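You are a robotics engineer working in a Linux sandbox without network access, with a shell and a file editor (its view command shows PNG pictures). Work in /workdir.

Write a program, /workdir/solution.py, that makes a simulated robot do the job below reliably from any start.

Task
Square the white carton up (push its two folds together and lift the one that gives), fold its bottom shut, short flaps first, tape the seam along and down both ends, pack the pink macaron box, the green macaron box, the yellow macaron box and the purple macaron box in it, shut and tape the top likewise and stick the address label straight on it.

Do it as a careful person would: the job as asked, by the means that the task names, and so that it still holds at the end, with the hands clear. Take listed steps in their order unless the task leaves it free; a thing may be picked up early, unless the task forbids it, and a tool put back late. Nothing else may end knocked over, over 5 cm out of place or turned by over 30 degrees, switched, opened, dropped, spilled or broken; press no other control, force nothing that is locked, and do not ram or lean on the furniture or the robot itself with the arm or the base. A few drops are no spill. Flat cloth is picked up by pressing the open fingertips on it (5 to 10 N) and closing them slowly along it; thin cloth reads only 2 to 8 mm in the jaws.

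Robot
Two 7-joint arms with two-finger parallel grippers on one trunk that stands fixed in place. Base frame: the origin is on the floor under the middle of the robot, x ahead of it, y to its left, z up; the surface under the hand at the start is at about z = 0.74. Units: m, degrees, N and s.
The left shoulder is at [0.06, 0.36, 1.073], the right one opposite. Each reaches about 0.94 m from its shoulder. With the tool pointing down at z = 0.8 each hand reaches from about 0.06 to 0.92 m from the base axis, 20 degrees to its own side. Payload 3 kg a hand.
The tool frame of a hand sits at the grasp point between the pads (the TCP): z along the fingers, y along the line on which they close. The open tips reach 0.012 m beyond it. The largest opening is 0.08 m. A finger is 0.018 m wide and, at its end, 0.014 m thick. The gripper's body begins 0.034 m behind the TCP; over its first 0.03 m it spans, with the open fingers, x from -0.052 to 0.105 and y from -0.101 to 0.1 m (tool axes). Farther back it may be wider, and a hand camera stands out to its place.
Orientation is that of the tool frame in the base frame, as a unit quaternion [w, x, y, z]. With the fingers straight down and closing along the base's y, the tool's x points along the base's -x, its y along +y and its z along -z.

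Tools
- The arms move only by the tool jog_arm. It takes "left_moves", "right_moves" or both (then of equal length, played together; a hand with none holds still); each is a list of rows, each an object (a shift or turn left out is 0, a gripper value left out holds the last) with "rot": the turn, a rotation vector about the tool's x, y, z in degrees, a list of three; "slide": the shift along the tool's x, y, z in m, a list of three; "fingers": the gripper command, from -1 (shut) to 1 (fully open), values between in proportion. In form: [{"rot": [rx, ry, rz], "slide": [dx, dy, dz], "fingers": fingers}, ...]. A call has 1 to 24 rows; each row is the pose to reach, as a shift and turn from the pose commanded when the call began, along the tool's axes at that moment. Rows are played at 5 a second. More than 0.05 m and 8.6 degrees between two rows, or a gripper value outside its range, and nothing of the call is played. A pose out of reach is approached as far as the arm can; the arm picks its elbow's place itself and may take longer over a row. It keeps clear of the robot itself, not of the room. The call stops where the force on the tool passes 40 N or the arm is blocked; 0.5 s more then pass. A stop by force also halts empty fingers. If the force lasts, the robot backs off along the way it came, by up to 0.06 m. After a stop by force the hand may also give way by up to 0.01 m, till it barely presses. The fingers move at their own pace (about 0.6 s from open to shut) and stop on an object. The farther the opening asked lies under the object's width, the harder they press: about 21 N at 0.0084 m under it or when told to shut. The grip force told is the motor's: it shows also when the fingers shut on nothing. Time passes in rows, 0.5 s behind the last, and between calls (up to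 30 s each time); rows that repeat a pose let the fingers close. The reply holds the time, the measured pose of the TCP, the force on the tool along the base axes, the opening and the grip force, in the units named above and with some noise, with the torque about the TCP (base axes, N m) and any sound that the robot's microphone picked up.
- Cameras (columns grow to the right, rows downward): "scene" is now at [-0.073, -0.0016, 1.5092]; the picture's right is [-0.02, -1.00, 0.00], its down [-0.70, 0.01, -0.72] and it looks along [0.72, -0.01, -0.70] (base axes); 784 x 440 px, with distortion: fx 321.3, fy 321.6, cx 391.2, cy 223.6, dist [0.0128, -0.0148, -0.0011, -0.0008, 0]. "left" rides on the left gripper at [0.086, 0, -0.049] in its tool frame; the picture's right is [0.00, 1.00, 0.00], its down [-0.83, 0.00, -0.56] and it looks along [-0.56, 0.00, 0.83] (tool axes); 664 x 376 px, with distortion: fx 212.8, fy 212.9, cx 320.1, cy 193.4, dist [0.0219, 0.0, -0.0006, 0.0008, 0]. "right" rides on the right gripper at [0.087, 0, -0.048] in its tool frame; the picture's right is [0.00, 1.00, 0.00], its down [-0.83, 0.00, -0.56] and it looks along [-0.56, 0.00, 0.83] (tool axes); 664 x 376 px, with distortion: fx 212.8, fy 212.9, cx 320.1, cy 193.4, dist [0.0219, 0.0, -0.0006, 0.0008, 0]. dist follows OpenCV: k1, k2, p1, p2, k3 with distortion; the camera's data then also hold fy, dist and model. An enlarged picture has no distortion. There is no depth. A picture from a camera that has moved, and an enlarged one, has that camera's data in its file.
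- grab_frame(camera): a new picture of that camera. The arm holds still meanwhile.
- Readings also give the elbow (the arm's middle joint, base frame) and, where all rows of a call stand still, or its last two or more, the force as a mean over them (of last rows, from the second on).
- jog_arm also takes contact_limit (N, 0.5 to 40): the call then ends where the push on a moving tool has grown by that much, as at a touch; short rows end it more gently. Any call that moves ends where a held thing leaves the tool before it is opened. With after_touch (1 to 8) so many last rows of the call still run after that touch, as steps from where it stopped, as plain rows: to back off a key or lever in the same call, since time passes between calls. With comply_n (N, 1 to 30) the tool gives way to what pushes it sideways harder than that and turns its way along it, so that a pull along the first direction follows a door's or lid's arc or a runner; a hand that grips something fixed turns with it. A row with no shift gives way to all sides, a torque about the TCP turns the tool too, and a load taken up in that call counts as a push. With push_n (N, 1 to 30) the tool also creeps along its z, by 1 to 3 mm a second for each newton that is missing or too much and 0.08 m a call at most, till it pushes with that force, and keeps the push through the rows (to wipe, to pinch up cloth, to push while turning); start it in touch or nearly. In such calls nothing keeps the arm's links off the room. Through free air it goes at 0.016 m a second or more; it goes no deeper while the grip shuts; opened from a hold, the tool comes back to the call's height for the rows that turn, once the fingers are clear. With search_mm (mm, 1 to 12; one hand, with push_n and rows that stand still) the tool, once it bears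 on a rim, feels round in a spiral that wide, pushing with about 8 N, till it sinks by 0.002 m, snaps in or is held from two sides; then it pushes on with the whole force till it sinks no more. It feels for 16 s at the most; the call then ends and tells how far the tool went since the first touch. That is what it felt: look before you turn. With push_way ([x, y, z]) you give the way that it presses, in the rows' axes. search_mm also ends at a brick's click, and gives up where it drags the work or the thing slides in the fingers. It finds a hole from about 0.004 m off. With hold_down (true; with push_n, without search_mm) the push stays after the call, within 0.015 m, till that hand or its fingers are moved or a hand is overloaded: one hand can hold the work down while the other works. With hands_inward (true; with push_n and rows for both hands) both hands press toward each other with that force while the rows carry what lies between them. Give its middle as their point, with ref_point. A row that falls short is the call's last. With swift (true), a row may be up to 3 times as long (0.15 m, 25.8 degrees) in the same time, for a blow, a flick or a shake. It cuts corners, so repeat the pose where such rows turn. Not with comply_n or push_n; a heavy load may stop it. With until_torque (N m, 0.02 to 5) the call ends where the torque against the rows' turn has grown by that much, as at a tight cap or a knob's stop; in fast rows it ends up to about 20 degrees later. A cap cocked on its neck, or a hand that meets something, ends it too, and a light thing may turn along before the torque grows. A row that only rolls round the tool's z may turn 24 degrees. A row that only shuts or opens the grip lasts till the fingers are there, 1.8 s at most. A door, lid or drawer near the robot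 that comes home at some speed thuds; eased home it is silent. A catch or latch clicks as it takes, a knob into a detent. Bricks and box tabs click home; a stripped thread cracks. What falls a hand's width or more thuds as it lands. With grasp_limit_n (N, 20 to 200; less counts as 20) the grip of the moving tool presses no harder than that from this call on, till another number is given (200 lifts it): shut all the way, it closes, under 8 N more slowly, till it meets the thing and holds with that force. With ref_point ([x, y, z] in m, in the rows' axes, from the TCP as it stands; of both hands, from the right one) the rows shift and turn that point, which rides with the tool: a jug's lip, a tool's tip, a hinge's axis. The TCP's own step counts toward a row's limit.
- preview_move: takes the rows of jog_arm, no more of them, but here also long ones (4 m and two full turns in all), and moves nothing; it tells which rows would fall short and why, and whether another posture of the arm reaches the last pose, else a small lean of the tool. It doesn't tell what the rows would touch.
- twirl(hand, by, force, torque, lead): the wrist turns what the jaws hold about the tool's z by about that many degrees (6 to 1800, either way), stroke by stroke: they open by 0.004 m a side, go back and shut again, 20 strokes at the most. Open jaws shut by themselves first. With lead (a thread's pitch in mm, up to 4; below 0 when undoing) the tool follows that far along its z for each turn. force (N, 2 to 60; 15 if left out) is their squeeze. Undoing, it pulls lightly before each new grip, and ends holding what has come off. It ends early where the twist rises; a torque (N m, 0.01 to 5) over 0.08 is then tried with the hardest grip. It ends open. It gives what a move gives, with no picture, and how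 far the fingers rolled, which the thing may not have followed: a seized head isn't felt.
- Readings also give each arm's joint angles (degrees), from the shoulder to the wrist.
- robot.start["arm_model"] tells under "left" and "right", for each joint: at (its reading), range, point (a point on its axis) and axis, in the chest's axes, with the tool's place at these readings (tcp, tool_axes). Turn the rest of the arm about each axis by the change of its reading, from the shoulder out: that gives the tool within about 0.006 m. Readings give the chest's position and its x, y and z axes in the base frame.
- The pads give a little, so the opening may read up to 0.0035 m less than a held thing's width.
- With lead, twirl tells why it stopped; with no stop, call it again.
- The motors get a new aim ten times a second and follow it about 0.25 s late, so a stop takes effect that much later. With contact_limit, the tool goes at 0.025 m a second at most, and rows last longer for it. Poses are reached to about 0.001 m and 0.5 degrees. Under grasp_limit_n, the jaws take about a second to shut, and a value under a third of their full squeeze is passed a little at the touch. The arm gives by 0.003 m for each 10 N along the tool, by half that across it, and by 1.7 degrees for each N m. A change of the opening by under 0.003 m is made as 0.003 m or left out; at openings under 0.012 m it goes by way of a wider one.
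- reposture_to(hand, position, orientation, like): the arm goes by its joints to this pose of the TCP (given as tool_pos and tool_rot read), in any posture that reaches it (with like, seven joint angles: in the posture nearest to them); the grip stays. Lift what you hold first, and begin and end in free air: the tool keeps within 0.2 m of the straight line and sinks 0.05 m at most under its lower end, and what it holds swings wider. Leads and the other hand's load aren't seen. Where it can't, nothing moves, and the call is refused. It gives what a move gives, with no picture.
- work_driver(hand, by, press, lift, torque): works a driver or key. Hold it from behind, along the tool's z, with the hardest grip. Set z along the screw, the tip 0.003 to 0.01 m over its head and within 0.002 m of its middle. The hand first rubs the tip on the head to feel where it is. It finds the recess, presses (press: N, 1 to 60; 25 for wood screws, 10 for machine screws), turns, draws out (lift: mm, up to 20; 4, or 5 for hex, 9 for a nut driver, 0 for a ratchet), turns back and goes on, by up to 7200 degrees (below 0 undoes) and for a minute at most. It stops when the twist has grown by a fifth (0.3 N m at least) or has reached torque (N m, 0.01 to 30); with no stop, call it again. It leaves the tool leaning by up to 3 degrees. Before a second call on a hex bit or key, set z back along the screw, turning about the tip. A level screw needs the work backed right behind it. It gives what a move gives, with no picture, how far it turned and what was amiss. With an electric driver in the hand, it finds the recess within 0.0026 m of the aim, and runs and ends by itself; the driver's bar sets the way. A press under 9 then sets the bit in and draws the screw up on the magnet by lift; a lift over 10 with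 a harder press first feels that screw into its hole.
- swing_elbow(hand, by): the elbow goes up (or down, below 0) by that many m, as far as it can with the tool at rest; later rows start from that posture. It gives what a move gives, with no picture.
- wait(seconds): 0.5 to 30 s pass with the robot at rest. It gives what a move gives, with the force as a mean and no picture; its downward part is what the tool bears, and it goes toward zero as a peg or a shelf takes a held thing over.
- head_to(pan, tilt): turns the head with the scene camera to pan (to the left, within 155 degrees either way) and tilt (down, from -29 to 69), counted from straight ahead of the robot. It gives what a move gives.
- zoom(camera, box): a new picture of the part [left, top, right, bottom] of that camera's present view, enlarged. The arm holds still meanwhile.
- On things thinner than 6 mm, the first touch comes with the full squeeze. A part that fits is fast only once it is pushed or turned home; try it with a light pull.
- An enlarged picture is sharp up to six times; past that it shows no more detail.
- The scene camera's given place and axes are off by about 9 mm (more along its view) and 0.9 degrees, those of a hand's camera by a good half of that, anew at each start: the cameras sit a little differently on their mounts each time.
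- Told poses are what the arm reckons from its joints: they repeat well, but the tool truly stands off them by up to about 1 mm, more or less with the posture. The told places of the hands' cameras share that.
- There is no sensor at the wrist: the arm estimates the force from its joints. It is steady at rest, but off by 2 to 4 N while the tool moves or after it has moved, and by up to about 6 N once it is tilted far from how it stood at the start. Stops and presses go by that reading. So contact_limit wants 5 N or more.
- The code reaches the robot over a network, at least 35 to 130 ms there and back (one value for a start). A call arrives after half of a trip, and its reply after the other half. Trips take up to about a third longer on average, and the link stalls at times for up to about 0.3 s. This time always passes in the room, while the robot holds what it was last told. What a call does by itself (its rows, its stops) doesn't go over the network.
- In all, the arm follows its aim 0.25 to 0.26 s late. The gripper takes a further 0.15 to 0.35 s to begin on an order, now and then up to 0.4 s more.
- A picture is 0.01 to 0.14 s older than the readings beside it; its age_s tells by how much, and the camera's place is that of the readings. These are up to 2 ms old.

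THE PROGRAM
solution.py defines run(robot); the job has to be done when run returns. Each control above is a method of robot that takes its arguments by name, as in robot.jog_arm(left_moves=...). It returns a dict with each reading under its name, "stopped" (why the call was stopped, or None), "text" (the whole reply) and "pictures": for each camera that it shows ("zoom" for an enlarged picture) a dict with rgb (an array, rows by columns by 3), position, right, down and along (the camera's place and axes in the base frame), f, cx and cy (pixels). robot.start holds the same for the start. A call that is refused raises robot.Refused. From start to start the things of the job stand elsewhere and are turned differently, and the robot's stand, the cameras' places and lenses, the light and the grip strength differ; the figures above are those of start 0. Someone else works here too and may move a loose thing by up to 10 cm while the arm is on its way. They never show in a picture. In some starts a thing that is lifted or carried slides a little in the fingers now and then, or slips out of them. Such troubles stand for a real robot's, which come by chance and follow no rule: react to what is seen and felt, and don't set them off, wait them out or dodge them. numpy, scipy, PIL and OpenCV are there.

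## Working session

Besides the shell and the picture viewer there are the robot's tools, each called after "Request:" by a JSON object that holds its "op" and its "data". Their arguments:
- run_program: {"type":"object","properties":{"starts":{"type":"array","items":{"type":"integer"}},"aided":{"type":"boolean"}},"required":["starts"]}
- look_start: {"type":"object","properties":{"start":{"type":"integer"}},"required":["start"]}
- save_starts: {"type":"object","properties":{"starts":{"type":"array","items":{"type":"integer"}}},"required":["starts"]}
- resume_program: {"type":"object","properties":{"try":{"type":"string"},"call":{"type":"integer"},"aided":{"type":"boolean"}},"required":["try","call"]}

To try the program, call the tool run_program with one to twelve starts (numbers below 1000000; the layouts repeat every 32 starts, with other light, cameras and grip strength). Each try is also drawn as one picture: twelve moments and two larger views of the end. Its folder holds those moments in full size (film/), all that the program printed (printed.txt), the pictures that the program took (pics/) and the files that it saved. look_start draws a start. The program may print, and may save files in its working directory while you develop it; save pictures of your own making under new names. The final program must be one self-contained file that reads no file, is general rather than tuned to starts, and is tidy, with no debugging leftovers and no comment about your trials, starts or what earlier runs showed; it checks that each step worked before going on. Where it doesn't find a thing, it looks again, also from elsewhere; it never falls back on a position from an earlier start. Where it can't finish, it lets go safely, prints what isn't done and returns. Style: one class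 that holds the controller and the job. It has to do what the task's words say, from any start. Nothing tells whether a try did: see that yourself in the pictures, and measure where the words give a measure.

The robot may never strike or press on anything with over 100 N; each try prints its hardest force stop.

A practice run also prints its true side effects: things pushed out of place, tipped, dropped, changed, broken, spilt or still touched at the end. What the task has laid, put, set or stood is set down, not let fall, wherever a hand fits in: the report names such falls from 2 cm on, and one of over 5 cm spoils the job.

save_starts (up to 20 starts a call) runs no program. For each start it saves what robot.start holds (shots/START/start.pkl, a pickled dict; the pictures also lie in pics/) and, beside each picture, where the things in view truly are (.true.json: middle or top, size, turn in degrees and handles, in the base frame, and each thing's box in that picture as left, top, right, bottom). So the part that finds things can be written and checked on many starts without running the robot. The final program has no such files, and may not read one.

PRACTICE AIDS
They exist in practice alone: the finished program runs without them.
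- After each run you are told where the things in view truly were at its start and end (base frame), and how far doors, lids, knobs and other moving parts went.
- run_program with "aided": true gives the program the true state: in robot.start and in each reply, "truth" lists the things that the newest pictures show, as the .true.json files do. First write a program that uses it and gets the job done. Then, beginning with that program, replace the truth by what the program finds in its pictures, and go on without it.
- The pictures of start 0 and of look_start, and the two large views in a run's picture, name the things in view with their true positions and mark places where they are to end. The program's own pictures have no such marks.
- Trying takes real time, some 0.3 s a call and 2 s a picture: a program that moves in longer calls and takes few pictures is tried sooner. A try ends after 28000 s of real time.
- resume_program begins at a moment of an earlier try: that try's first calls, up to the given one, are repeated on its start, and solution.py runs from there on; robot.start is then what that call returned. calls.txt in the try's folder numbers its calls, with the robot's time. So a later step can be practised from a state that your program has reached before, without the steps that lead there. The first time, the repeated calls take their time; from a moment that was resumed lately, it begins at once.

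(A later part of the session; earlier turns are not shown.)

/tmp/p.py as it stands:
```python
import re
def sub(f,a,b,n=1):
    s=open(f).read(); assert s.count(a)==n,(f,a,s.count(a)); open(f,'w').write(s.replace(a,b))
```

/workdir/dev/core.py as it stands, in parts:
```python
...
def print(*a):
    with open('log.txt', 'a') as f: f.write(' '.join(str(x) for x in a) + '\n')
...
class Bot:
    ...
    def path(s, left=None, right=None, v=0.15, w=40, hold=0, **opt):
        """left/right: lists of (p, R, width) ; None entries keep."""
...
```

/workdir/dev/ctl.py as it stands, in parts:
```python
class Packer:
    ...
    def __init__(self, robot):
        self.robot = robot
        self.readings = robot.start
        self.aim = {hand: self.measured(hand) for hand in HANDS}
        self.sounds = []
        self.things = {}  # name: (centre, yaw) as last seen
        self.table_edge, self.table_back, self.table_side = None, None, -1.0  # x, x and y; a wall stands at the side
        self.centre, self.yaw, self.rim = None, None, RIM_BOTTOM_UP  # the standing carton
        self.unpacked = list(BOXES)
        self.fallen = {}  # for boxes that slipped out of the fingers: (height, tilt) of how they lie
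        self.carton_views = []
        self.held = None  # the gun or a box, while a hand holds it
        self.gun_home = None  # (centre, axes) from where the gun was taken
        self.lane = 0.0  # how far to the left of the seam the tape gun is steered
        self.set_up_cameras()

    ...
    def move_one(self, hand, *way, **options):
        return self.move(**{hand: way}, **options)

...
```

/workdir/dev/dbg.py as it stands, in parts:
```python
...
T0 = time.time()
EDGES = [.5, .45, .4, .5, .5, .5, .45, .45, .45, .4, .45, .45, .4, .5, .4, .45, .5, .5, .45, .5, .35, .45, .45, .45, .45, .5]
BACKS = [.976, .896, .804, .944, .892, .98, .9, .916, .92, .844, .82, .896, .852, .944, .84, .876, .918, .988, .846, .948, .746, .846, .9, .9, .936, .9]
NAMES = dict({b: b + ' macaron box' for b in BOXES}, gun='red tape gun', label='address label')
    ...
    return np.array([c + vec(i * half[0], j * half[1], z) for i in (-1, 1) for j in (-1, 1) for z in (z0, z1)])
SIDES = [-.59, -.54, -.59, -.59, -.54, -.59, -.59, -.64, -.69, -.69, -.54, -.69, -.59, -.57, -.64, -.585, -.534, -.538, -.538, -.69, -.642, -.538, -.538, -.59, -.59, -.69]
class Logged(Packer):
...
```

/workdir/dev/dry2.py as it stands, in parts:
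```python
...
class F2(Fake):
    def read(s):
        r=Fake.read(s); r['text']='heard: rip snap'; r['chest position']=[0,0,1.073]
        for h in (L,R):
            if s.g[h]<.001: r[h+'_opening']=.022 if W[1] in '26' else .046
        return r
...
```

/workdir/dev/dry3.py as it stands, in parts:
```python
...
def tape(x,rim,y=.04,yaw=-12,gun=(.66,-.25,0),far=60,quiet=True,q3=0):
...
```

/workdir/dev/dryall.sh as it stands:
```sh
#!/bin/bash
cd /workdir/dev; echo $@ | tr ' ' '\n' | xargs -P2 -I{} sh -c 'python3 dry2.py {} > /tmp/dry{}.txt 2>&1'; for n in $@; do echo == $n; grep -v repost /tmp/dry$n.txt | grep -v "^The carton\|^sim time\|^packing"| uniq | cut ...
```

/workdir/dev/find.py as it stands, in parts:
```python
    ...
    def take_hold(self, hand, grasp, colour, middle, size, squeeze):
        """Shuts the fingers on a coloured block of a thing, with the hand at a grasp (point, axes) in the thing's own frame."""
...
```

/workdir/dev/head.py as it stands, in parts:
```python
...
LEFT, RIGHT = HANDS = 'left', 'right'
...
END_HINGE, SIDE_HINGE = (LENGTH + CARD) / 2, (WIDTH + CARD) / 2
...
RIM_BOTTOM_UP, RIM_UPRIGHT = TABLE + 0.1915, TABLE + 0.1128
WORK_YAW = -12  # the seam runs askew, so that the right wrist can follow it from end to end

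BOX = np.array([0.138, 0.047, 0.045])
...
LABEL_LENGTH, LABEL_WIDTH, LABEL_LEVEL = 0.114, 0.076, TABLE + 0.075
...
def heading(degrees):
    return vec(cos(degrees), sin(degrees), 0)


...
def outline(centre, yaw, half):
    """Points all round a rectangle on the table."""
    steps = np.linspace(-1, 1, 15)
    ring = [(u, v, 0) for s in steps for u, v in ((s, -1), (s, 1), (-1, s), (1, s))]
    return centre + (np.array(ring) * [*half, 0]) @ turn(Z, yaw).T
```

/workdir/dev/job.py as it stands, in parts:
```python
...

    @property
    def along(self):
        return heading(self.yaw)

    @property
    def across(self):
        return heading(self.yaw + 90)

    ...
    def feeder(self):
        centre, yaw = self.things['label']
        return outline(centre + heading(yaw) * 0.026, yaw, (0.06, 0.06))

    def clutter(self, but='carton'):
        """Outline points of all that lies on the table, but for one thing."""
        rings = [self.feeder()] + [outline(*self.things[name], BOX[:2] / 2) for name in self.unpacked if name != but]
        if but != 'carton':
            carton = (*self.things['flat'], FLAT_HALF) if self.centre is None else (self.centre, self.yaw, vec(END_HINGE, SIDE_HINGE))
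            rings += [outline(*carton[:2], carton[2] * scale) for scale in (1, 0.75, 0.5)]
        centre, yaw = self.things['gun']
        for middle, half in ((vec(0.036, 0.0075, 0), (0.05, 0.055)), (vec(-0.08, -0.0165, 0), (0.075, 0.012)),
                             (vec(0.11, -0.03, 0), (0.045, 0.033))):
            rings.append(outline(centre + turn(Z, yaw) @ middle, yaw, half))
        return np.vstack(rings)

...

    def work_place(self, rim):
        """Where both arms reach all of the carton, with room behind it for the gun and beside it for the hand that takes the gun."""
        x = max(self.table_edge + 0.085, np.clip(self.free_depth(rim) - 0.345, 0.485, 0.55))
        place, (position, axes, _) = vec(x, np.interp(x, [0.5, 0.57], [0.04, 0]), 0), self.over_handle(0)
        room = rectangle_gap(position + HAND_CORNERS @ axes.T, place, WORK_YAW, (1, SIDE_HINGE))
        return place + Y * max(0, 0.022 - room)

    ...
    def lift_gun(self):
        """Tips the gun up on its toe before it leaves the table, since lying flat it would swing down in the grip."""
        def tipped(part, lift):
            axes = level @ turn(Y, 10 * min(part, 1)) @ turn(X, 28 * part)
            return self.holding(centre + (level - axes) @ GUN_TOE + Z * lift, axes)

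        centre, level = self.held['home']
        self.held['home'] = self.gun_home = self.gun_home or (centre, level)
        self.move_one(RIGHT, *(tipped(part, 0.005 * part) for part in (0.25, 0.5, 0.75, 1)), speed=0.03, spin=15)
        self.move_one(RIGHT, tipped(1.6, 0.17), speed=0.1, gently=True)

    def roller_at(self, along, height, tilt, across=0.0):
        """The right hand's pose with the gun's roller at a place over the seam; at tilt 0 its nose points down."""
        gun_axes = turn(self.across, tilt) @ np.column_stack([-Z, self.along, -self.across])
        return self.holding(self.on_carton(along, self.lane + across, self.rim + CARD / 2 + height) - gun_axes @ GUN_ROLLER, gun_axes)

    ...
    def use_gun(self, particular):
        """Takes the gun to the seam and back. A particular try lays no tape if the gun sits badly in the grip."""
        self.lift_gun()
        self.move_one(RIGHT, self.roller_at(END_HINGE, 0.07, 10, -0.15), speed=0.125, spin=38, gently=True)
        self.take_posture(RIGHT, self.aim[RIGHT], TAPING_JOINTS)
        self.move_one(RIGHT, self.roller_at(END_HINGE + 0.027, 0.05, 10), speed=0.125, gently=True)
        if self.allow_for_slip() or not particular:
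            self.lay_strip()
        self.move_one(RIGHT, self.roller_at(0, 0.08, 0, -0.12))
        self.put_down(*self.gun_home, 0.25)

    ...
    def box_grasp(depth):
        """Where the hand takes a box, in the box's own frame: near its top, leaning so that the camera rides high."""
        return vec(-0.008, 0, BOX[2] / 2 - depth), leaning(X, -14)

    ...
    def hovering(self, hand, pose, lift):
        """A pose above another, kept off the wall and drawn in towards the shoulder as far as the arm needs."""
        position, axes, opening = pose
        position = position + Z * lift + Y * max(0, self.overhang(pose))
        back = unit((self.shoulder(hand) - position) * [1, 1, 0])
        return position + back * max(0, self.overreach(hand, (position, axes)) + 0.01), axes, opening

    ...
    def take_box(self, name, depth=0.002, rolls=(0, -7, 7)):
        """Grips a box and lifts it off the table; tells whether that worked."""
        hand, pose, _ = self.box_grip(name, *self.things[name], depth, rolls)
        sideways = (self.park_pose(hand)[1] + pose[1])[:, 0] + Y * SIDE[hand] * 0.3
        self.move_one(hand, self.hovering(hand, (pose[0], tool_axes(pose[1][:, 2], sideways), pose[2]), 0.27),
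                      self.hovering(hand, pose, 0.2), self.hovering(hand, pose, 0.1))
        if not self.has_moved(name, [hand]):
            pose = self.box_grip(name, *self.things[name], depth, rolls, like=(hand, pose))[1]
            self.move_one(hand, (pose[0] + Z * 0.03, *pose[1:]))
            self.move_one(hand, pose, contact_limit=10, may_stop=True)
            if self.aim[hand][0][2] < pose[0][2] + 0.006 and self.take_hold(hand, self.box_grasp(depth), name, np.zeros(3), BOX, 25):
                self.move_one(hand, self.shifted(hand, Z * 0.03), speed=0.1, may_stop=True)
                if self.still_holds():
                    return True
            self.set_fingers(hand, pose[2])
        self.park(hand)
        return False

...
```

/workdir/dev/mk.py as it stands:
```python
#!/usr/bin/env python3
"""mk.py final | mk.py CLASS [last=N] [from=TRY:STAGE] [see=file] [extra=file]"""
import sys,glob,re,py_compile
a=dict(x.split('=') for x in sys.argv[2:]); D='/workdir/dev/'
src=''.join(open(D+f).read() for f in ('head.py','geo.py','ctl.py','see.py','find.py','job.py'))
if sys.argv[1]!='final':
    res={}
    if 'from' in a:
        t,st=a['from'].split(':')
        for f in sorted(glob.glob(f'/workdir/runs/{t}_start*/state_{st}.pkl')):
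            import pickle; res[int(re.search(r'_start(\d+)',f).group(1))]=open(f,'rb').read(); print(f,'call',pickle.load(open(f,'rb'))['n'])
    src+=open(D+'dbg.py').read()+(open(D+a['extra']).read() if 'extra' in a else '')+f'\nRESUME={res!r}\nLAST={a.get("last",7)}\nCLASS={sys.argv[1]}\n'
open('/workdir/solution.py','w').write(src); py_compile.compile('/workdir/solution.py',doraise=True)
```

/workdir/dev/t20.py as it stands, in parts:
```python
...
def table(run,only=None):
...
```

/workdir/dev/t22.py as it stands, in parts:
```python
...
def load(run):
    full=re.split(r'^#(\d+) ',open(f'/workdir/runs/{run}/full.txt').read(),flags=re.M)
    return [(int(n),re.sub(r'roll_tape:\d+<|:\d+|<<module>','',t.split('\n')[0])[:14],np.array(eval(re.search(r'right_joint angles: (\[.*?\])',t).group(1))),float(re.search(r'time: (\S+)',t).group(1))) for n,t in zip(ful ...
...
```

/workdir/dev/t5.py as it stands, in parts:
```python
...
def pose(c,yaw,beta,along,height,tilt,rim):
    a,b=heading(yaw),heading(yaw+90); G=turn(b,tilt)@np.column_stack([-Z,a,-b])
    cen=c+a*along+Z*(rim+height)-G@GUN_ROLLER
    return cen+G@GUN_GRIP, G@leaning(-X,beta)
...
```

```bash
cd /workdir/dev; python3 - <<'E'
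import sys,json; sys.path.insert(0,'/tmp')
from p import sub
sub('dbg.py',".45, .45, .45, .45, .5]",".45, .45, .45, .45, .5, .5, .45, .5, .55, .45, .45]")
sub('dbg.py',".9, .9, .936, .9]",".9, .9, .936, .9, .948, .916, .952, 1.0, .852, .908]")
sub('dbg.py',"-.59, -.59, -.69]","-.59, -.59, -.69, -.59, -.638, -.59, -.69, -.542, -.638]")
for c in ('scene','left','right'):
    for x in json.load(open(f'/workdir/shots/16/pics/000_{c}.true.json'))['things']:
        if 'label' in x['name']: print(x)
E
./mk.py Logged; python3 dry2.py 29 | grep -v repost | cut -c1-220
```

```text
{'name': 'address label', 'centre': [0.773, 0.403, 0.815], 'size': [0.076, 0.114, 0.0], 'yaw': -95.0, 'tilt': 0, 'foot_top_z': [0.814, 0.816], 'box': [285, 179, 316, 200]}
{'name': 'address label', 'centre': [0.773, 0.403, 0.815], 'size': [0.076, 0.114, 0.0], 'yaw': -95.0, 'tilt': 0, 'foot_top_z': [0.814, 0.816], 'box': [324, 254, 362, 286]}
{'name': 'address label', 'centre': [0.773, 0.403, 0.815], 'size': [0.076, 0.114, 0.0], 'yaw': -95.0, 'tilt': 0, 'foot_top_z': [0.814, 0.816], 'box': [516, 259, 597, 299]}
packing place [ 0.635 -0.04   0.   ] [0.035, 0.161, 0.227, 0.184] 0.151
packing place [ 0.635 -0.04   0.   ] [0.035, 0.161, 0.227, 0.184] 0.151
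packing place [ 0.635 -0.04   0.   ] [0.035, 0.161, 0.227, 0.184] 0.151
packing place [ 0.635 -0.04   0.   ] [0.035, 0.161, 0.227, 0.184] 0.151
drawn purple [-0.0593  0.0094  0.    ]
1 crease_short_flaps:945<fold_bottom:987 FAR {'left': -0.122, 'right': 0.01}
1 crease_short_flaps:946<fold_bottom:987 FAR {'left': -0.214, 'right': 0.004}
1 crease_short_flaps:947<fold_bottom:987 FAR {'left': -0.22, 'right': 0.005}
1 crease_short_flaps:950<fold_bottom:987 FAR {'left': -0.23, 'right': 0.013}
   !! call 49 clear (0.016, 3, 14, 16) wall (0.381, 99) el [ 357 -230 1115] l err 0.000 lim (48, 4) low 0.943 q[ 24   5  11 123 -19  32  37] r err 0.022 lim (7, 4) low 0.960 q[ 23  68   4  13  11 116  41]
1 crease_short_flaps:951<fold_bottom:987 FAR {'left': -0.126, 'right': 0.011}
taping at [0.635 0.    0.   ]
2 use_gun:1146<unless_dropped:700 FAR {'right': 0.003}
   !! call 79 clear (0.224, 21, 5, 30) wall (0.087, 24) el [ 385 -359 1038] r err 0.143 lim (1, 4) low 0.952 q[-3 82 13  7 90 88 99]
2 let_go:1489<<module>:59 !! call 80 clear (0.224, 0, 5, 30) wall (0.236, 21) el [ 386 -357 1086] r err 0.003 lim (0, 4) low 0.974 q[ -3  73  13   6  90  86 107]
2 let_go:1490<<module>:59 !! call 81 clear (0.239, 0, 5, 30) wall (0.096, 26) el [ 377 -431 1041] r err 0.283 lim (0, 4) low 0.976 q[-16  81  13   6  90 124 102]
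2 put_down:722<unless_dropped:700 FAR {'right': 0.042}
   !! call 82 clear (0.192, 23, 23, 30) wall (0.087, 26) el [ 378 -300 1120] r err 0.128 lim (0, 4) low 0.979 q[ -2  73  57   6 -55 120   3]
2 put_down:722<unless_dropped:700 !! call 83 clear (0.167, 9, 5, 30) wall (0.258, 4) el [ 379 -289 1081] r err 0.063 lim (0, 4) low 0.883 q[ -2  89  91   6 -90 110   3]
The hands could not go clear: the right hand fell short of its goal
Stopped because the right hand fell short of its goal. Not done: tape the bottom; turn the carton upright; pack the boxes; fold the top shut; tape the top; stick the label on
sim time 184
```

```bash
cd /workdir/dev; cat > t40.py <<'E'
import sys; sys.argv=['x']
exec(open('/workdir/dev/dry3.py').read().split("if __name__")[0])
import os
x=float(os.environ['XX'])
for y in (0,-.04,-.08,-.12):
    for yaw in (-12,-22):
        builtins.print(x,y,yaw,*['%s wall %.3f err %.3f lim %s clear %.3f |'%(r,*tape(x,r,y=y,yaw=yaw,gun=(.74,-.323,1))) for r in 'BT'],flush=True)
E
(XX=.635 python3 t40.py > /tmp/a.txt 2>&1 & XX=.61 python3 t40.py > /tmp/b.txt 2>&1; wait); cat /tmp/a.txt /tmp/b.txt
```

```text
ERR the right hand fell short of its goal
0.635 0 -12 B wall -0.051 err 0.086 lim (0, 4) clear 0.109 | T wall -0.051 err 0.064 lim (0, 2) clear 0.025 |
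0.635 0 -22 B wall -0.054 err 0.000 lim (20, 5) clear 0.025 | T wall -0.054 err 0.000 lim (20, 5) clear 0.025 |
ERR the right hand fell short of its goal
0.635 -0.04 -12 B wall -0.057 err 0.103 lim (0, 7) clear 0.083 | T wall -0.056 err 0.028 lim (0, 2) clear 0.025 |
0.635 -0.04 -22 B wall -0.061 err 0.000 lim (20, 4) clear 0.025 | T wall -0.060 err 0.000 lim (23, 4) clear 0.025 |
0.635 -0.08 -12 B wall -0.066 err 0.005 lim (1, 7) clear 0.022 | T wall -0.135 err 0.033 lim (0, 7) clear 0.025 |
0.635 -0.08 -22 B wall -0.071 err 0.000 lim (14, 7) clear 0.025 | T wall -0.070 err 0.000 lim (18, 4) clear 0.025 |
0.635 -0.12 -12 B wall -0.078 err 0.037 lim (0, 7) clear 0.025 | T wall -0.077 err 0.039 lim (0, 7) clear 0.022 |
0.635 -0.12 -22 B wall -0.084 err 0.000 lim (8, 7) clear 0.025 | T wall -0.083 err 0.000 lim (11, 7) clear 0.025 |
0.61 0 -12 B wall -0.051 err 0.000 lim (13, 7) clear 0.025 | T wall -0.050 err 0.000 lim (10, 2) clear 0.025 |
0.61 0 -22 B wall -0.054 err 0.000 lim (17, 5) clear 0.025 | T wall -0.053 err 0.000 lim (18, 5) clear 0.025 |
ERR the right hand fell short of its goal
0.61 -0.04 -12 B wall -0.056 err 0.000 lim (7, 7) clear 0.025 | T wall -0.055 err 0.105 lim (0, 2) clear 0.088 |
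0.61 -0.04 -22 B wall -0.061 err 0.000 lim (17, 4) clear 0.025 | T wall -0.060 err 0.000 lim (20, 4) clear 0.025 |
0.61 -0.08 -12 B wall -0.065 err 0.000 lim (1, 7) clear 0.025 | T wall -0.064 err 0.007 lim (0, 7) clear 0.022 |
0.61 -0.08 -22 B wall -0.071 err 0.000 lim (12, 4) clear 0.025 | T wall -0.069 err 0.000 lim (15, 4) clear 0.025 |
0.61 -0.12 -12 B wall -0.077 err 0.000 lim (1, 7) clear 0.025 | T wall -0.076 err 0.005 lim (0, 7) clear 0.022 |
0.61 -0.12 -22 B wall -0.083 err 0.000 lim (7, 4) clear 0.025 | T wall -0.082 err 0.000 lim (11, 4) clear 0.025 |
```

```bash
cd /workdir/dev; cp job.py job_043.bak; python3 - <<'E'
import sys,json; sys.path.insert(0,'/tmp')
from p import sub
sub('head.py',"WORK_YAW = -12  # the seam runs askew, so that the right wrist can follow it from end to end\n","")
s=open('job.py').read().replace('WORK_YAW','self.work_yaw'); open('job.py','w').write(s)
sub('job.py','''    def work_place(self, rim):
''','''    @property
    def work_yaw(self):
        """The seam runs askew, so that the right wrist can follow it from end to end; more so on a distant table."""
        return np.interp(self.table_edge, [0.5, 0.55], [-12, -22])

    def work_place(self, rim):
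''')
sub('job.py',"np.interp(x, [0.5, 0.57], [0.04, 0])","np.interp(x, [0.5, 0.57, 0.59, 0.63], [0.04, 0, 0, -0.04])")
sub('job.py',"return outline(centre + heading(yaw) * 0.026, yaw, (0.06, 0.06))","return outline(centre + heading(yaw) * 0.026, yaw, (0.06, 0.06))")
E
./mk.py Logged; python3 dry2.py 29 | grep -v repost | cut -c1-220
```

```text
packing place [ 0.635 -0.04   0.   ] [0.053, 0.144, 0.211, 0.177] 0.151
packing place [ 0.635 -0.04   0.   ] [0.053, 0.144, 0.211, 0.177] 0.151
packing place [ 0.635 -0.04   0.   ] [0.053, 0.144, 0.211, 0.177] 0.151
packing place [ 0.635 -0.04   0.   ] [0.053, 0.144, 0.211, 0.177] 0.151
drawn purple [-0.0593  0.0094  0.    ]
taping at [ 0.635 -0.04   0.   ]
2 use_gun:1150<unless_dropped:699 !! call 78 clear (0.227, 21, 23, 4) wall (0.081, 24) el [ 235 -478 1322] r err 0.004 lim (15, 4) low 0.952 q[-53  30  56 107  96  66  56]
packing place [ 0.635 -0.04   0.   ] [0.053, 0.144, 0.211, 0.159] 0.151
taping at [ 0.635 -0.04   0.   ]
6 use_gun:1150<unless_dropped:699 !! call 216 clear (0.249, 21, 5, 30) wall (0.08, 24) el [ 377 -389 1001] r err 0.217 lim (2, 4) low 0.934 q[-9 89 15  8 90 92 90]
6 let_go:1493<<module>:59 !! call 217 clear (0.247, 0, 5, 30) wall (0.161, 21) el [ 384 -389 1045] r err 0.017 lim (0, 4) low 0.934 q[-9 81 15  6 90 91 99]
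6 let_go:1494<<module>:59 !! call 218 clear (0.264, 0, 5, 31) wall (0.096, 26) el [ 377 -428 1037] r err 0.294 lim (0, 4) low 0.972 q[-16  82  14   6  90 123  99]
6 put_down:721<unless_dropped:699 FAR {'right': 0.042}
   !! call 219 clear (0.219, 23, 23, 30) wall (0.078, 24) el [ 384 -329 1097] r err 0.126 lim (0, 4) low 0.975 q[  0  72  22   6 -20 119   2]
6 put_down:721<unless_dropped:699 !! call 220 clear (0.171, 9, 23, 30) wall (0.258, 4) el [ 379 -289 1080] r err 0.063 lim (0, 4) low 0.883 q[ -2  89  90   6 -89 110   3]
The hands could not go clear: the right hand fell short of its goal
Stopped because the right hand fell short of its goal. Not done: tape the top; stick the label on
sim time 467
```

```bash
cd /workdir/dev; python3 - <<'E'
import sys,json; sys.path.insert(0,'/tmp')
from p import sub
sub('job.py',"self.roller_at(END_HINGE, 0.07, 10, -0.15)","self.roller_at(np.interp(self.centre[0], [0.585, 0.635], [END_HINGE, 0.03]), 0.07, 10, -0.15)")
E
./mk.py Logged; python3 dry2.py 29 -v | grep -v "^[0134579] " | grep -A12 "lift_gun" | cut -c1-200 | head -40;  python3 dry2.py 29 | grep -v repost | cut -c1-220
```

```text
2 lift_gun:1031<use_gun:1149 call 76 clear (0.18, 0, 5, 29) wall (0.165, 24) el [ 381 -398 1117] r err 0.000 lim (31, 2) low 0.801 q[ -6  68  -2  46  25  95 -14]
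2 lift_gun:1032<use_gun:1149 call 77 clear (0.255, 0, 5, 30) wall (0.091, 24) el [ 374 -437 1118] r err 0.002 lim (21, 4) low 0.811 q[-18  68  17  28  26 115  -5]
2 use_gun:1150<unless_dropped:699 call 78 clear (0.165, 22, 23, 4) wall (0.09, 24) el [ 177 -388 1377] r err 0.000 lim (23, 4) low 0.952 q[-36   8  33 125 112  81  53]
2 take_posture:373<use_gun:1151 repost right 0.0 0.0 [ -4.   7.   1. 125. 114.  84.  55.]
2 use_gun:1152<unless_dropped:699 call 80 clear (0.163, 3, 23, 4) wall (0.232, 21) el [ 308 -339 1284] r err 0.000 lim (46, 5) low 1.049 q[  3  35   4  86 117  71  60]
2 lay_strip:1123<use_gun:1154 call 81 clear (0.168, 13, 4, 28) wall (0.272, 99) el [ 377 -340 1149] r err 0.000 lim (21, 7) low 0.876 q[  2  62   4  62 118  64  94]
2 roll_tape:1056<feel_for_carton:45 call 82 clear (0.168, 0, 4, 28) wall (0.272, 99) el [ 377 -340 1149] r err 0.000 lim (25, 7) low 0.876 q[  2  62   4  62 118  64  94]
2 roll_tape:1056<feel_for_carton:45 call 83 clear (0.166, 1, 5, 28) wall (0.271, 99) el [ 373 -341 1164] r err 0.000 lim (26, 7) low 0.876 q[  2  59   5  67 119  65  92]
2 roll_tape:1056<tape_stretch:1087 call 84 clear (0.166, 0, 5, 28) wall (0.271, 99) el [ 364 -340 1190] r err 0.000 lim (24, 7) low 0.876 q[  2  54   5  69 118  63  95]
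2 roll_tape:1056<round_corner:1112 call 85 clear (0.153, 23, 15, 4) wall (0.271, 99) el [ 302 -338 1292] r err 0.000 lim (23, 7) low 0.923 q[  3  33   5  93 119  73  54]
2 roll_tape:1056<round_corner:1112 call 86 clear (0.142, 1, 15, 4) wall (0.274, 99) el [ 294 -338 1299] r err 0.000 lim (45, 5) low 1.020 q[  4  32   5  95 119  74  50]
2 roll_tape:1056<feel_for_carton:45 call 87 clear (0.132, 1, 15, 4) wall (0.275, 99) el [ 288 -337 1306] r err 0.000 lim (45, 5) low 1.023 q[  4  30   5  98 119  74  47]
2 roll_tape:1056<feel_for_carton:45 call 88 clear (0.126, 1, 15, 4) wall (0.275, 99) el [ 292 -337 1302] r err 0.000 lim (45, 5) low 1.012 q[  4  31   5  98 119  75  46]
2 roll_tape:1056<tape_stretch:1087 call 89 clear (0.086, 11, 15, 4) wall (0.275, 99) el [ 263 -334 1328] r err 0.000 lim (43, 5) low 1.012 q[  5  24   6 108 121  76  38]
--
6 lift_gun:1031<use_gun:1149 call 214 clear (0.215, 0, 5, 28) wall (0.163, 24) el [ 380 -405 1118] r err 0.000 lim (31, 2) low 0.801 q[ -9  68   4  47  20  94 -12]
6 lift_gun:1032<use_gun:1149 call 215 clear (0.284, 0, 23, 30) wall (0.09, 24) el [ 374 -438 1118] r err 0.002 lim (22, 4) low 0.811 q[-19  68  22  28  22 115  -4]
6 use_gun:1150<unless_dropped:699 call 216 clear (0.166, 21, 23, 4) wall (0.09, 24) el [ 217 -429 1351] r err 0.000 lim (23, 4) low 0.952 q[-42  19  40 125 108  79  44]
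6 take_posture:373<use_gun:1151 repost right 0.0 0.0 [ -5.  15.   1. 126. 114.  88.  47.]
6 use_gun:1152<unless_dropped:699 call 218 clear (0.163, 3, 23, 4) wall (0.232, 21) el [ 330 -338 1255] r err 0.000 lim (45, 5) low 0.970 q[  3  42   4  86 119  75  54]
6 lay_strip:1123<use_gun:1154 call 219 clear (0.171, 13, 5, 29) wall (0.272, 99) el [ 386 -338 1089] r err 0.000 lim (25, 7) low 0.797 q[  3  73   4  54 119  66  92]
6 roll_tape:1056<feel_for_carton:45 call 220 clear (0.171, 0, 5, 29) wall (0.274, 99) el [ 385 -338 1089] r err 0.000 lim (26, 2) low 0.797 q[  3  73   4  54 119  66  92]
6 roll_tape:1056<feel_for_carton:45 call 221 clear (0.17, 1, 5, 28) wall (0.273, 99) el [ 384 -339 1107] r err 0.000 lim (28, 2) low 0.797 q[  3  69   4  60 120  67  89]
6 roll_tape:1056<tape_stretch:1087 call 222 clear (0.17, 0, 5, 28) wall (0.272, 99) el [ 379 -340 1142] r err 0.000 lim (28, 7) low 0.797 q[  2  63   5  64 119  66  91]
6 roll_tape:1056<round_corner:1112 call 223 clear (0.153, 23, 15, 4) wall (0.271, 99) el [ 328 -337 1259] r err 0.000 lim (26, 7) low 0.844 q[  3  41   4  92 120  77  48]
6 roll_tape:1056<round_corner:1112 call 224 clear (0.142, 1, 15, 4) wall (0.275, 99) el [ 321 -337 1268] r err 0.000 lim (44, 5) low 0.942 q[  4  39   4  95 120  77  44]
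6 roll_tape:1056<feel_for_carton:45 call 225 clear (0.132, 1, 15, 4) wall (0.276, 99) el [ 316 -336 1275] r err 0.000 lim (44, 5) low 0.945 q[  4  37   5  97 120  78  41]
6 roll_tape:1056<feel_for_carton:45 call 226 clear (0.126, 1, 15, 4) wall (0.276, 99) el [ 320 -336 1269] r err 0.000 lim (44, 5) low 0.933 q[  4  39   5  97 120  78  40]
6 roll_tape:1056<tape_stretch:1087 call 227 clear (0.086, 11, 15, 4) wall (0.276, 99) el [ 297 -332 1296] r err 0.000 lim (43, 5) low 0.933 q[  5  32   6 107 121  80  32]
packing place [ 0.635 -0.04   0.   ] [0.053, 0.144, 0.211, 0.177] 0.151
packing place [ 0.635 -0.04   0.   ] [0.053, 0.144, 0.211, 0.177] 0.151
packing place [ 0.635 -0.04   0.   ] [0.053, 0.144, 0.211, 0.177] 0.151
packing place [ 0.635 -0.04   0.   ] [0.053, 0.144, 0.211, 0.177] 0.151
drawn purple [-0.0593  0.0094  0.    ]
taping at [ 0.635 -0.04   0.   ]
packing place [ 0.635 -0.04   0.   ] [0.053, 0.144, 0.211, 0.159] 0.151
taping at [ 0.635 -0.04   0.   ]
The carton is packed, taped and labelled.
sim time 572
```

```bash
cd /workdir/dev; python3 - <<'E'
import sys,json; sys.path.insert(0,'/tmp')
from p import sub
sub('job.py','''        centre, yaw = self.things['label']
        return outline(centre + heading(yaw) * 0.026, yaw, (0.06, 0.06))
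''','''        """Outline points of the feeder, and of the label that stands out over it."""
        centre, yaw = self.things['label']
        return np.vstack([outline(centre + heading(yaw) * 0.026, yaw, (0.06, 0.06)), outline(centre, yaw, (LABEL_LENGTH / 2, LABEL_WIDTH / 2))])
''')
sub('job.py',"self.move_one(RIGHT, tipped(1.6, 0.17), speed=0.1, gently=True)","self.move_one(RIGHT, self.hovering(RIGHT, tipped(1.6, 0), 0.17), speed=0.1, gently=True)")
E
./mk.py Logged; time ./dryall.sh $(seq 0 31) | grep -v "^taping" | tr '\n' ' ' | sed 's/==/\n==/g' | cut -c1-330
```

```text
== 0 
== 1 drawn pink [0.0176 0.0177 0.    ] 
== 2 
== 3 
== 4 
== 5 drawn purple [-0.1067 -0.0549  0.    ] 
== 6 drawn pink [-0.0035  0.0247  0.    ] 
== 7 drawn purple [-0.0276  0.0289  0.    ] 
== 8 
== 9 
== 10 relocated purple (array([ 0.78, -0.38,  0.  ]), -86.0) 
== 11 
== 12 
== 13 drawn pink [-0.0317  0.0244  0.    ] drawn purple [-0.0249  0.0018  0.    ] 
== 14 
== 15 relocated purple (array([ 0.78, -0.46,  0.  ]), -150.0) 
== 16 drawn pink [-0.0075  0.0595  0.    ] 
== 17 
== 18 
== 19 
== 20 
== 21 4 take_box:1292<carry_box:1304 !! call 139 clear (0.573, 0, 30, 26) wall (0.082, 99) el [  69 -378 1399] l err 0.000 lim (1, 7) low 0.829 q[ -15   20    7  144   43    1 -208] 4 take_box:1293<carry_box:1304 !! call 140 clear (0.603, 0, 24, 14) wall (0.082, 99) el [  69 -378 1399] l err 0.000 lim (1, 7) low 0.799 q[ -23   2
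== 22 
== 23 
== 24 
== 25 
== 26 
== 27 
== 28 
== 29 drawn purple [-0.0593  0.0094  0.    ] 
== 30 
== 31 
real	2m52.595s
user	5m31.489s
sys	0m2.672s
```

```bash
cd /workdir/dev; cat /tmp/dry21.txt | grep -v repost | cut -c1-220; grep -m1 "scan gun" ../runs/041_start21/log.txt | cut -c1-330; grep -n "take_box" ../runs/041_start21/log.txt | head -8 | cut -c1-200; awk '/take_box/,/chest pos/' ../runs/041_start21/full.txt | grep "left_joint" | head -8
```

```text
packing place [0.535  0.0421 0.    ] [0.073, 0.142, 0.168, 0.191] 0.09
packing place [0.535  0.0421 0.    ] [0.073, 0.142, 0.168, 0.191] 0.09
packing place [0.535  0.0421 0.    ] [0.073, 0.142, 0.168, 0.191] 0.09
packing place [0.535  0.0421 0.    ] [0.073, 0.142, 0.168, 0.191] 0.09
taping at [0.5403 0.0409 0.    ]
packing place [0.535  0.0421 0.    ] [0.073, 0.142, 0.168, 0.191] 0.09
4 take_box:1292<carry_box:1304 !! call 139 clear (0.573, 0, 30, 26) wall (0.082, 99) el [  69 -378 1399] l err 0.000 lim (1, 7) low 0.829 q[ -15   20    7  144   43    1 -208]
4 take_box:1293<carry_box:1304 !! call 140 clear (0.603, 0, 24, 14) wall (0.082, 99) el [  69 -378 1399] l err 0.000 lim (1, 7) low 0.799 q[ -23   25   15  143   40   -4 -208]
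4 take_hold:659<take_box:1294 !! call 141 clear (0.603, 0, 24, 14) wall (0.082, 99) el [  69 -378 1399] l err 0.000 lim (1, 7) low 0.799 q[ -23   25   15  143   40   -4 -208]
4 take_box:1295<carry_box:1304 !! call 142 clear (0.593, 1, 30, 26) wall (0.082, 99) el [  69 -378 1399] l err 0.000 lim (2, 7) low 0.814 q[ -17   19    9  145   39    1 -205]
taping at [0.535  0.0421 0.    ]
The carton is packed, taped and labelled.
sim time 553
  scan gun [ 0.666 -0.179] 3 err [ 2 -2] -1 | label [0.698 0.448] 0 err [3 0] 0 | pink [0.57  0.377] -6 err [2 1] -1 | green [0.547 0.476] 22 err [3 1] 0 | yellow [ 0.543 -0.4  ] 65 err [-1 -1] 1 | purple [ 0.889 -0.345] -13 err [ 0 -3] 0 edge 0.4460000000000001 0.8460000000000001 -0.5379999999999997
278:#305 t558 take_box:1268<carry_box:1284 L[578 376 883] F[-1 -1 1] o66 | btf-48 fbf90 ftf-47 in[536  23 748] y-14 lbf90 ltf-55 lw88 rtf-56
280:#307 t559 take_box:1272<carry_box:1284 L[578 375 814] F[0 -2 0] o66 | btf-48 fbf90 ftf-47 in[536  23 748] y-14 lbf90 ltf-55 lw88 rbf90
281:#308 t561 take_box:1273<carry_box:1284 L[577 375 784] F[0 -2 0] o66 | btf-48 fbf90 ftf-47 in[536  23 748] y-14 lbf90 ltf-55 lw88 rbf90
282:#309 t562 take_hold:654<take_box:1274 L[577 375 783] F[0 -1 -1] o46 pink[4 0 22] t0 | btf-48 fbf90 ftf-47 in[536  23 748] y-14 lbf90 ltf-55 lw88 rbf90
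284:#311 t564 take_box:1275<carry_box:1284 L[577 374 813] F[0 -1 -1] o46 pink[4 0 22] t0 | btf-48 fbf90 ftf-47 in[536  23 748] y-14 lbf90 ltf-55 lw88 rbf90 rw88
295:#323 t588 take_box:1268<carry_box:1284 L[539 473 883] F[0 -1 0] o66 | btf-48 bw92 ftf-47 in[536  23 748] y-14 rtf-56
297:#325 t589 take_box:1272<carry_box:1284 L[539 471 813] F[0 -2 1] o66 | btf-48 bw92 fbf90 ftf-47 in[536  23 748] y-14
298:#326 t591 take_box:1273<carry_box:1284 L[539 471 783] F[-1 -1 0] o66 | btf-48 bw92 fbf90 ftf-47 in[536  23 748] y-14
left_joint angles: [4.7, 18.0, -6.1, 122.6, 0.3, 53.6, -7.3]
left_joint angles: [4.2, 26.1, -5.4, 122.6, 1.3, 45.5, -7.7]
left_joint angles: [4.0, 30.0, -5.1, 122.1, 1.6, 42.1, -7.8]
left_joint angles: [3.9, 30.0, -5.1, 122.2, 1.6, 42.0, -7.9]
left_joint angles: [4.1, 26.1, -5.3, 122.8, 1.2, 45.3, -7.6]
left_joint angles: [5.1, 7.4, -17.7, 147.8, 0.3, 11.6, -170.3]
left_joint angles: [-2.0, 19.4, -8.7, 146.2, 7.7, 1.2, -175.5]
left_joint angles: [-5.0, 24.8, -5.7, 144.8, 7.6, -3.0, -175.4]
```

```bash
cd /workdir/dev; python3 - <<'E'
import sys,json; sys.path.insert(0,'/tmp')
from p import sub
sub('job.py','''            self.move_one(hand, (pose[0] + Z * 0.03, *pose[1:]))
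            self.move_one(hand, pose, contact_limit=10, may_stop=True)
            if self.aim[hand][0][2] < pose[0][2] + 0.006 and self.take_hold(hand, self.box_grasp(depth), name, np.zeros(3), BOX, 25):
''','''            self.move_one(hand, (pose[0] + Z * 0.05, *pose[1:]), may_stop=True)
            self.move_one(hand, pose, contact_limit=10, may_stop=True)
            if self.aim[hand][0][2] > pose[0][2] + 0.006:
                self.snags = [pose[0] + pose[1][:, 1] * side * (pose[2] / 2 + 0.012) for side in (-1, 1)]
            elif self.take_hold(hand, self.box_grasp(depth), name, np.zeros(3), BOX, 25):
                self.snags = []
''')
sub('job.py',"rings = [self.feeder()] + [outline(*self.things[name], BOX[:2] / 2) for name in self.unpacked if name != but]",
 "rings = [self.feeder(), *self.snags] + [outline(*self.things[name], BOX[:2] / 2) for name in self.unpacked if name != but]")
sub('ctl.py',"        self.carton_views = []\n","        self.snags = []  # where the fingers were stopped on their way down to a box\n        self.carton_views = []\n")
E
./mk.py Logged; ./dryall.sh 16 29 | cut -c1-200
```

```text
== 16
drawn pink [-0.0075  0.0595  0.    ]
taping at [0.585  0.0373 0.    ]
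== 29
drawn purple [-0.0593  0.0094  0.    ]
taping at [ 0.635 -0.04   0.   ]
```

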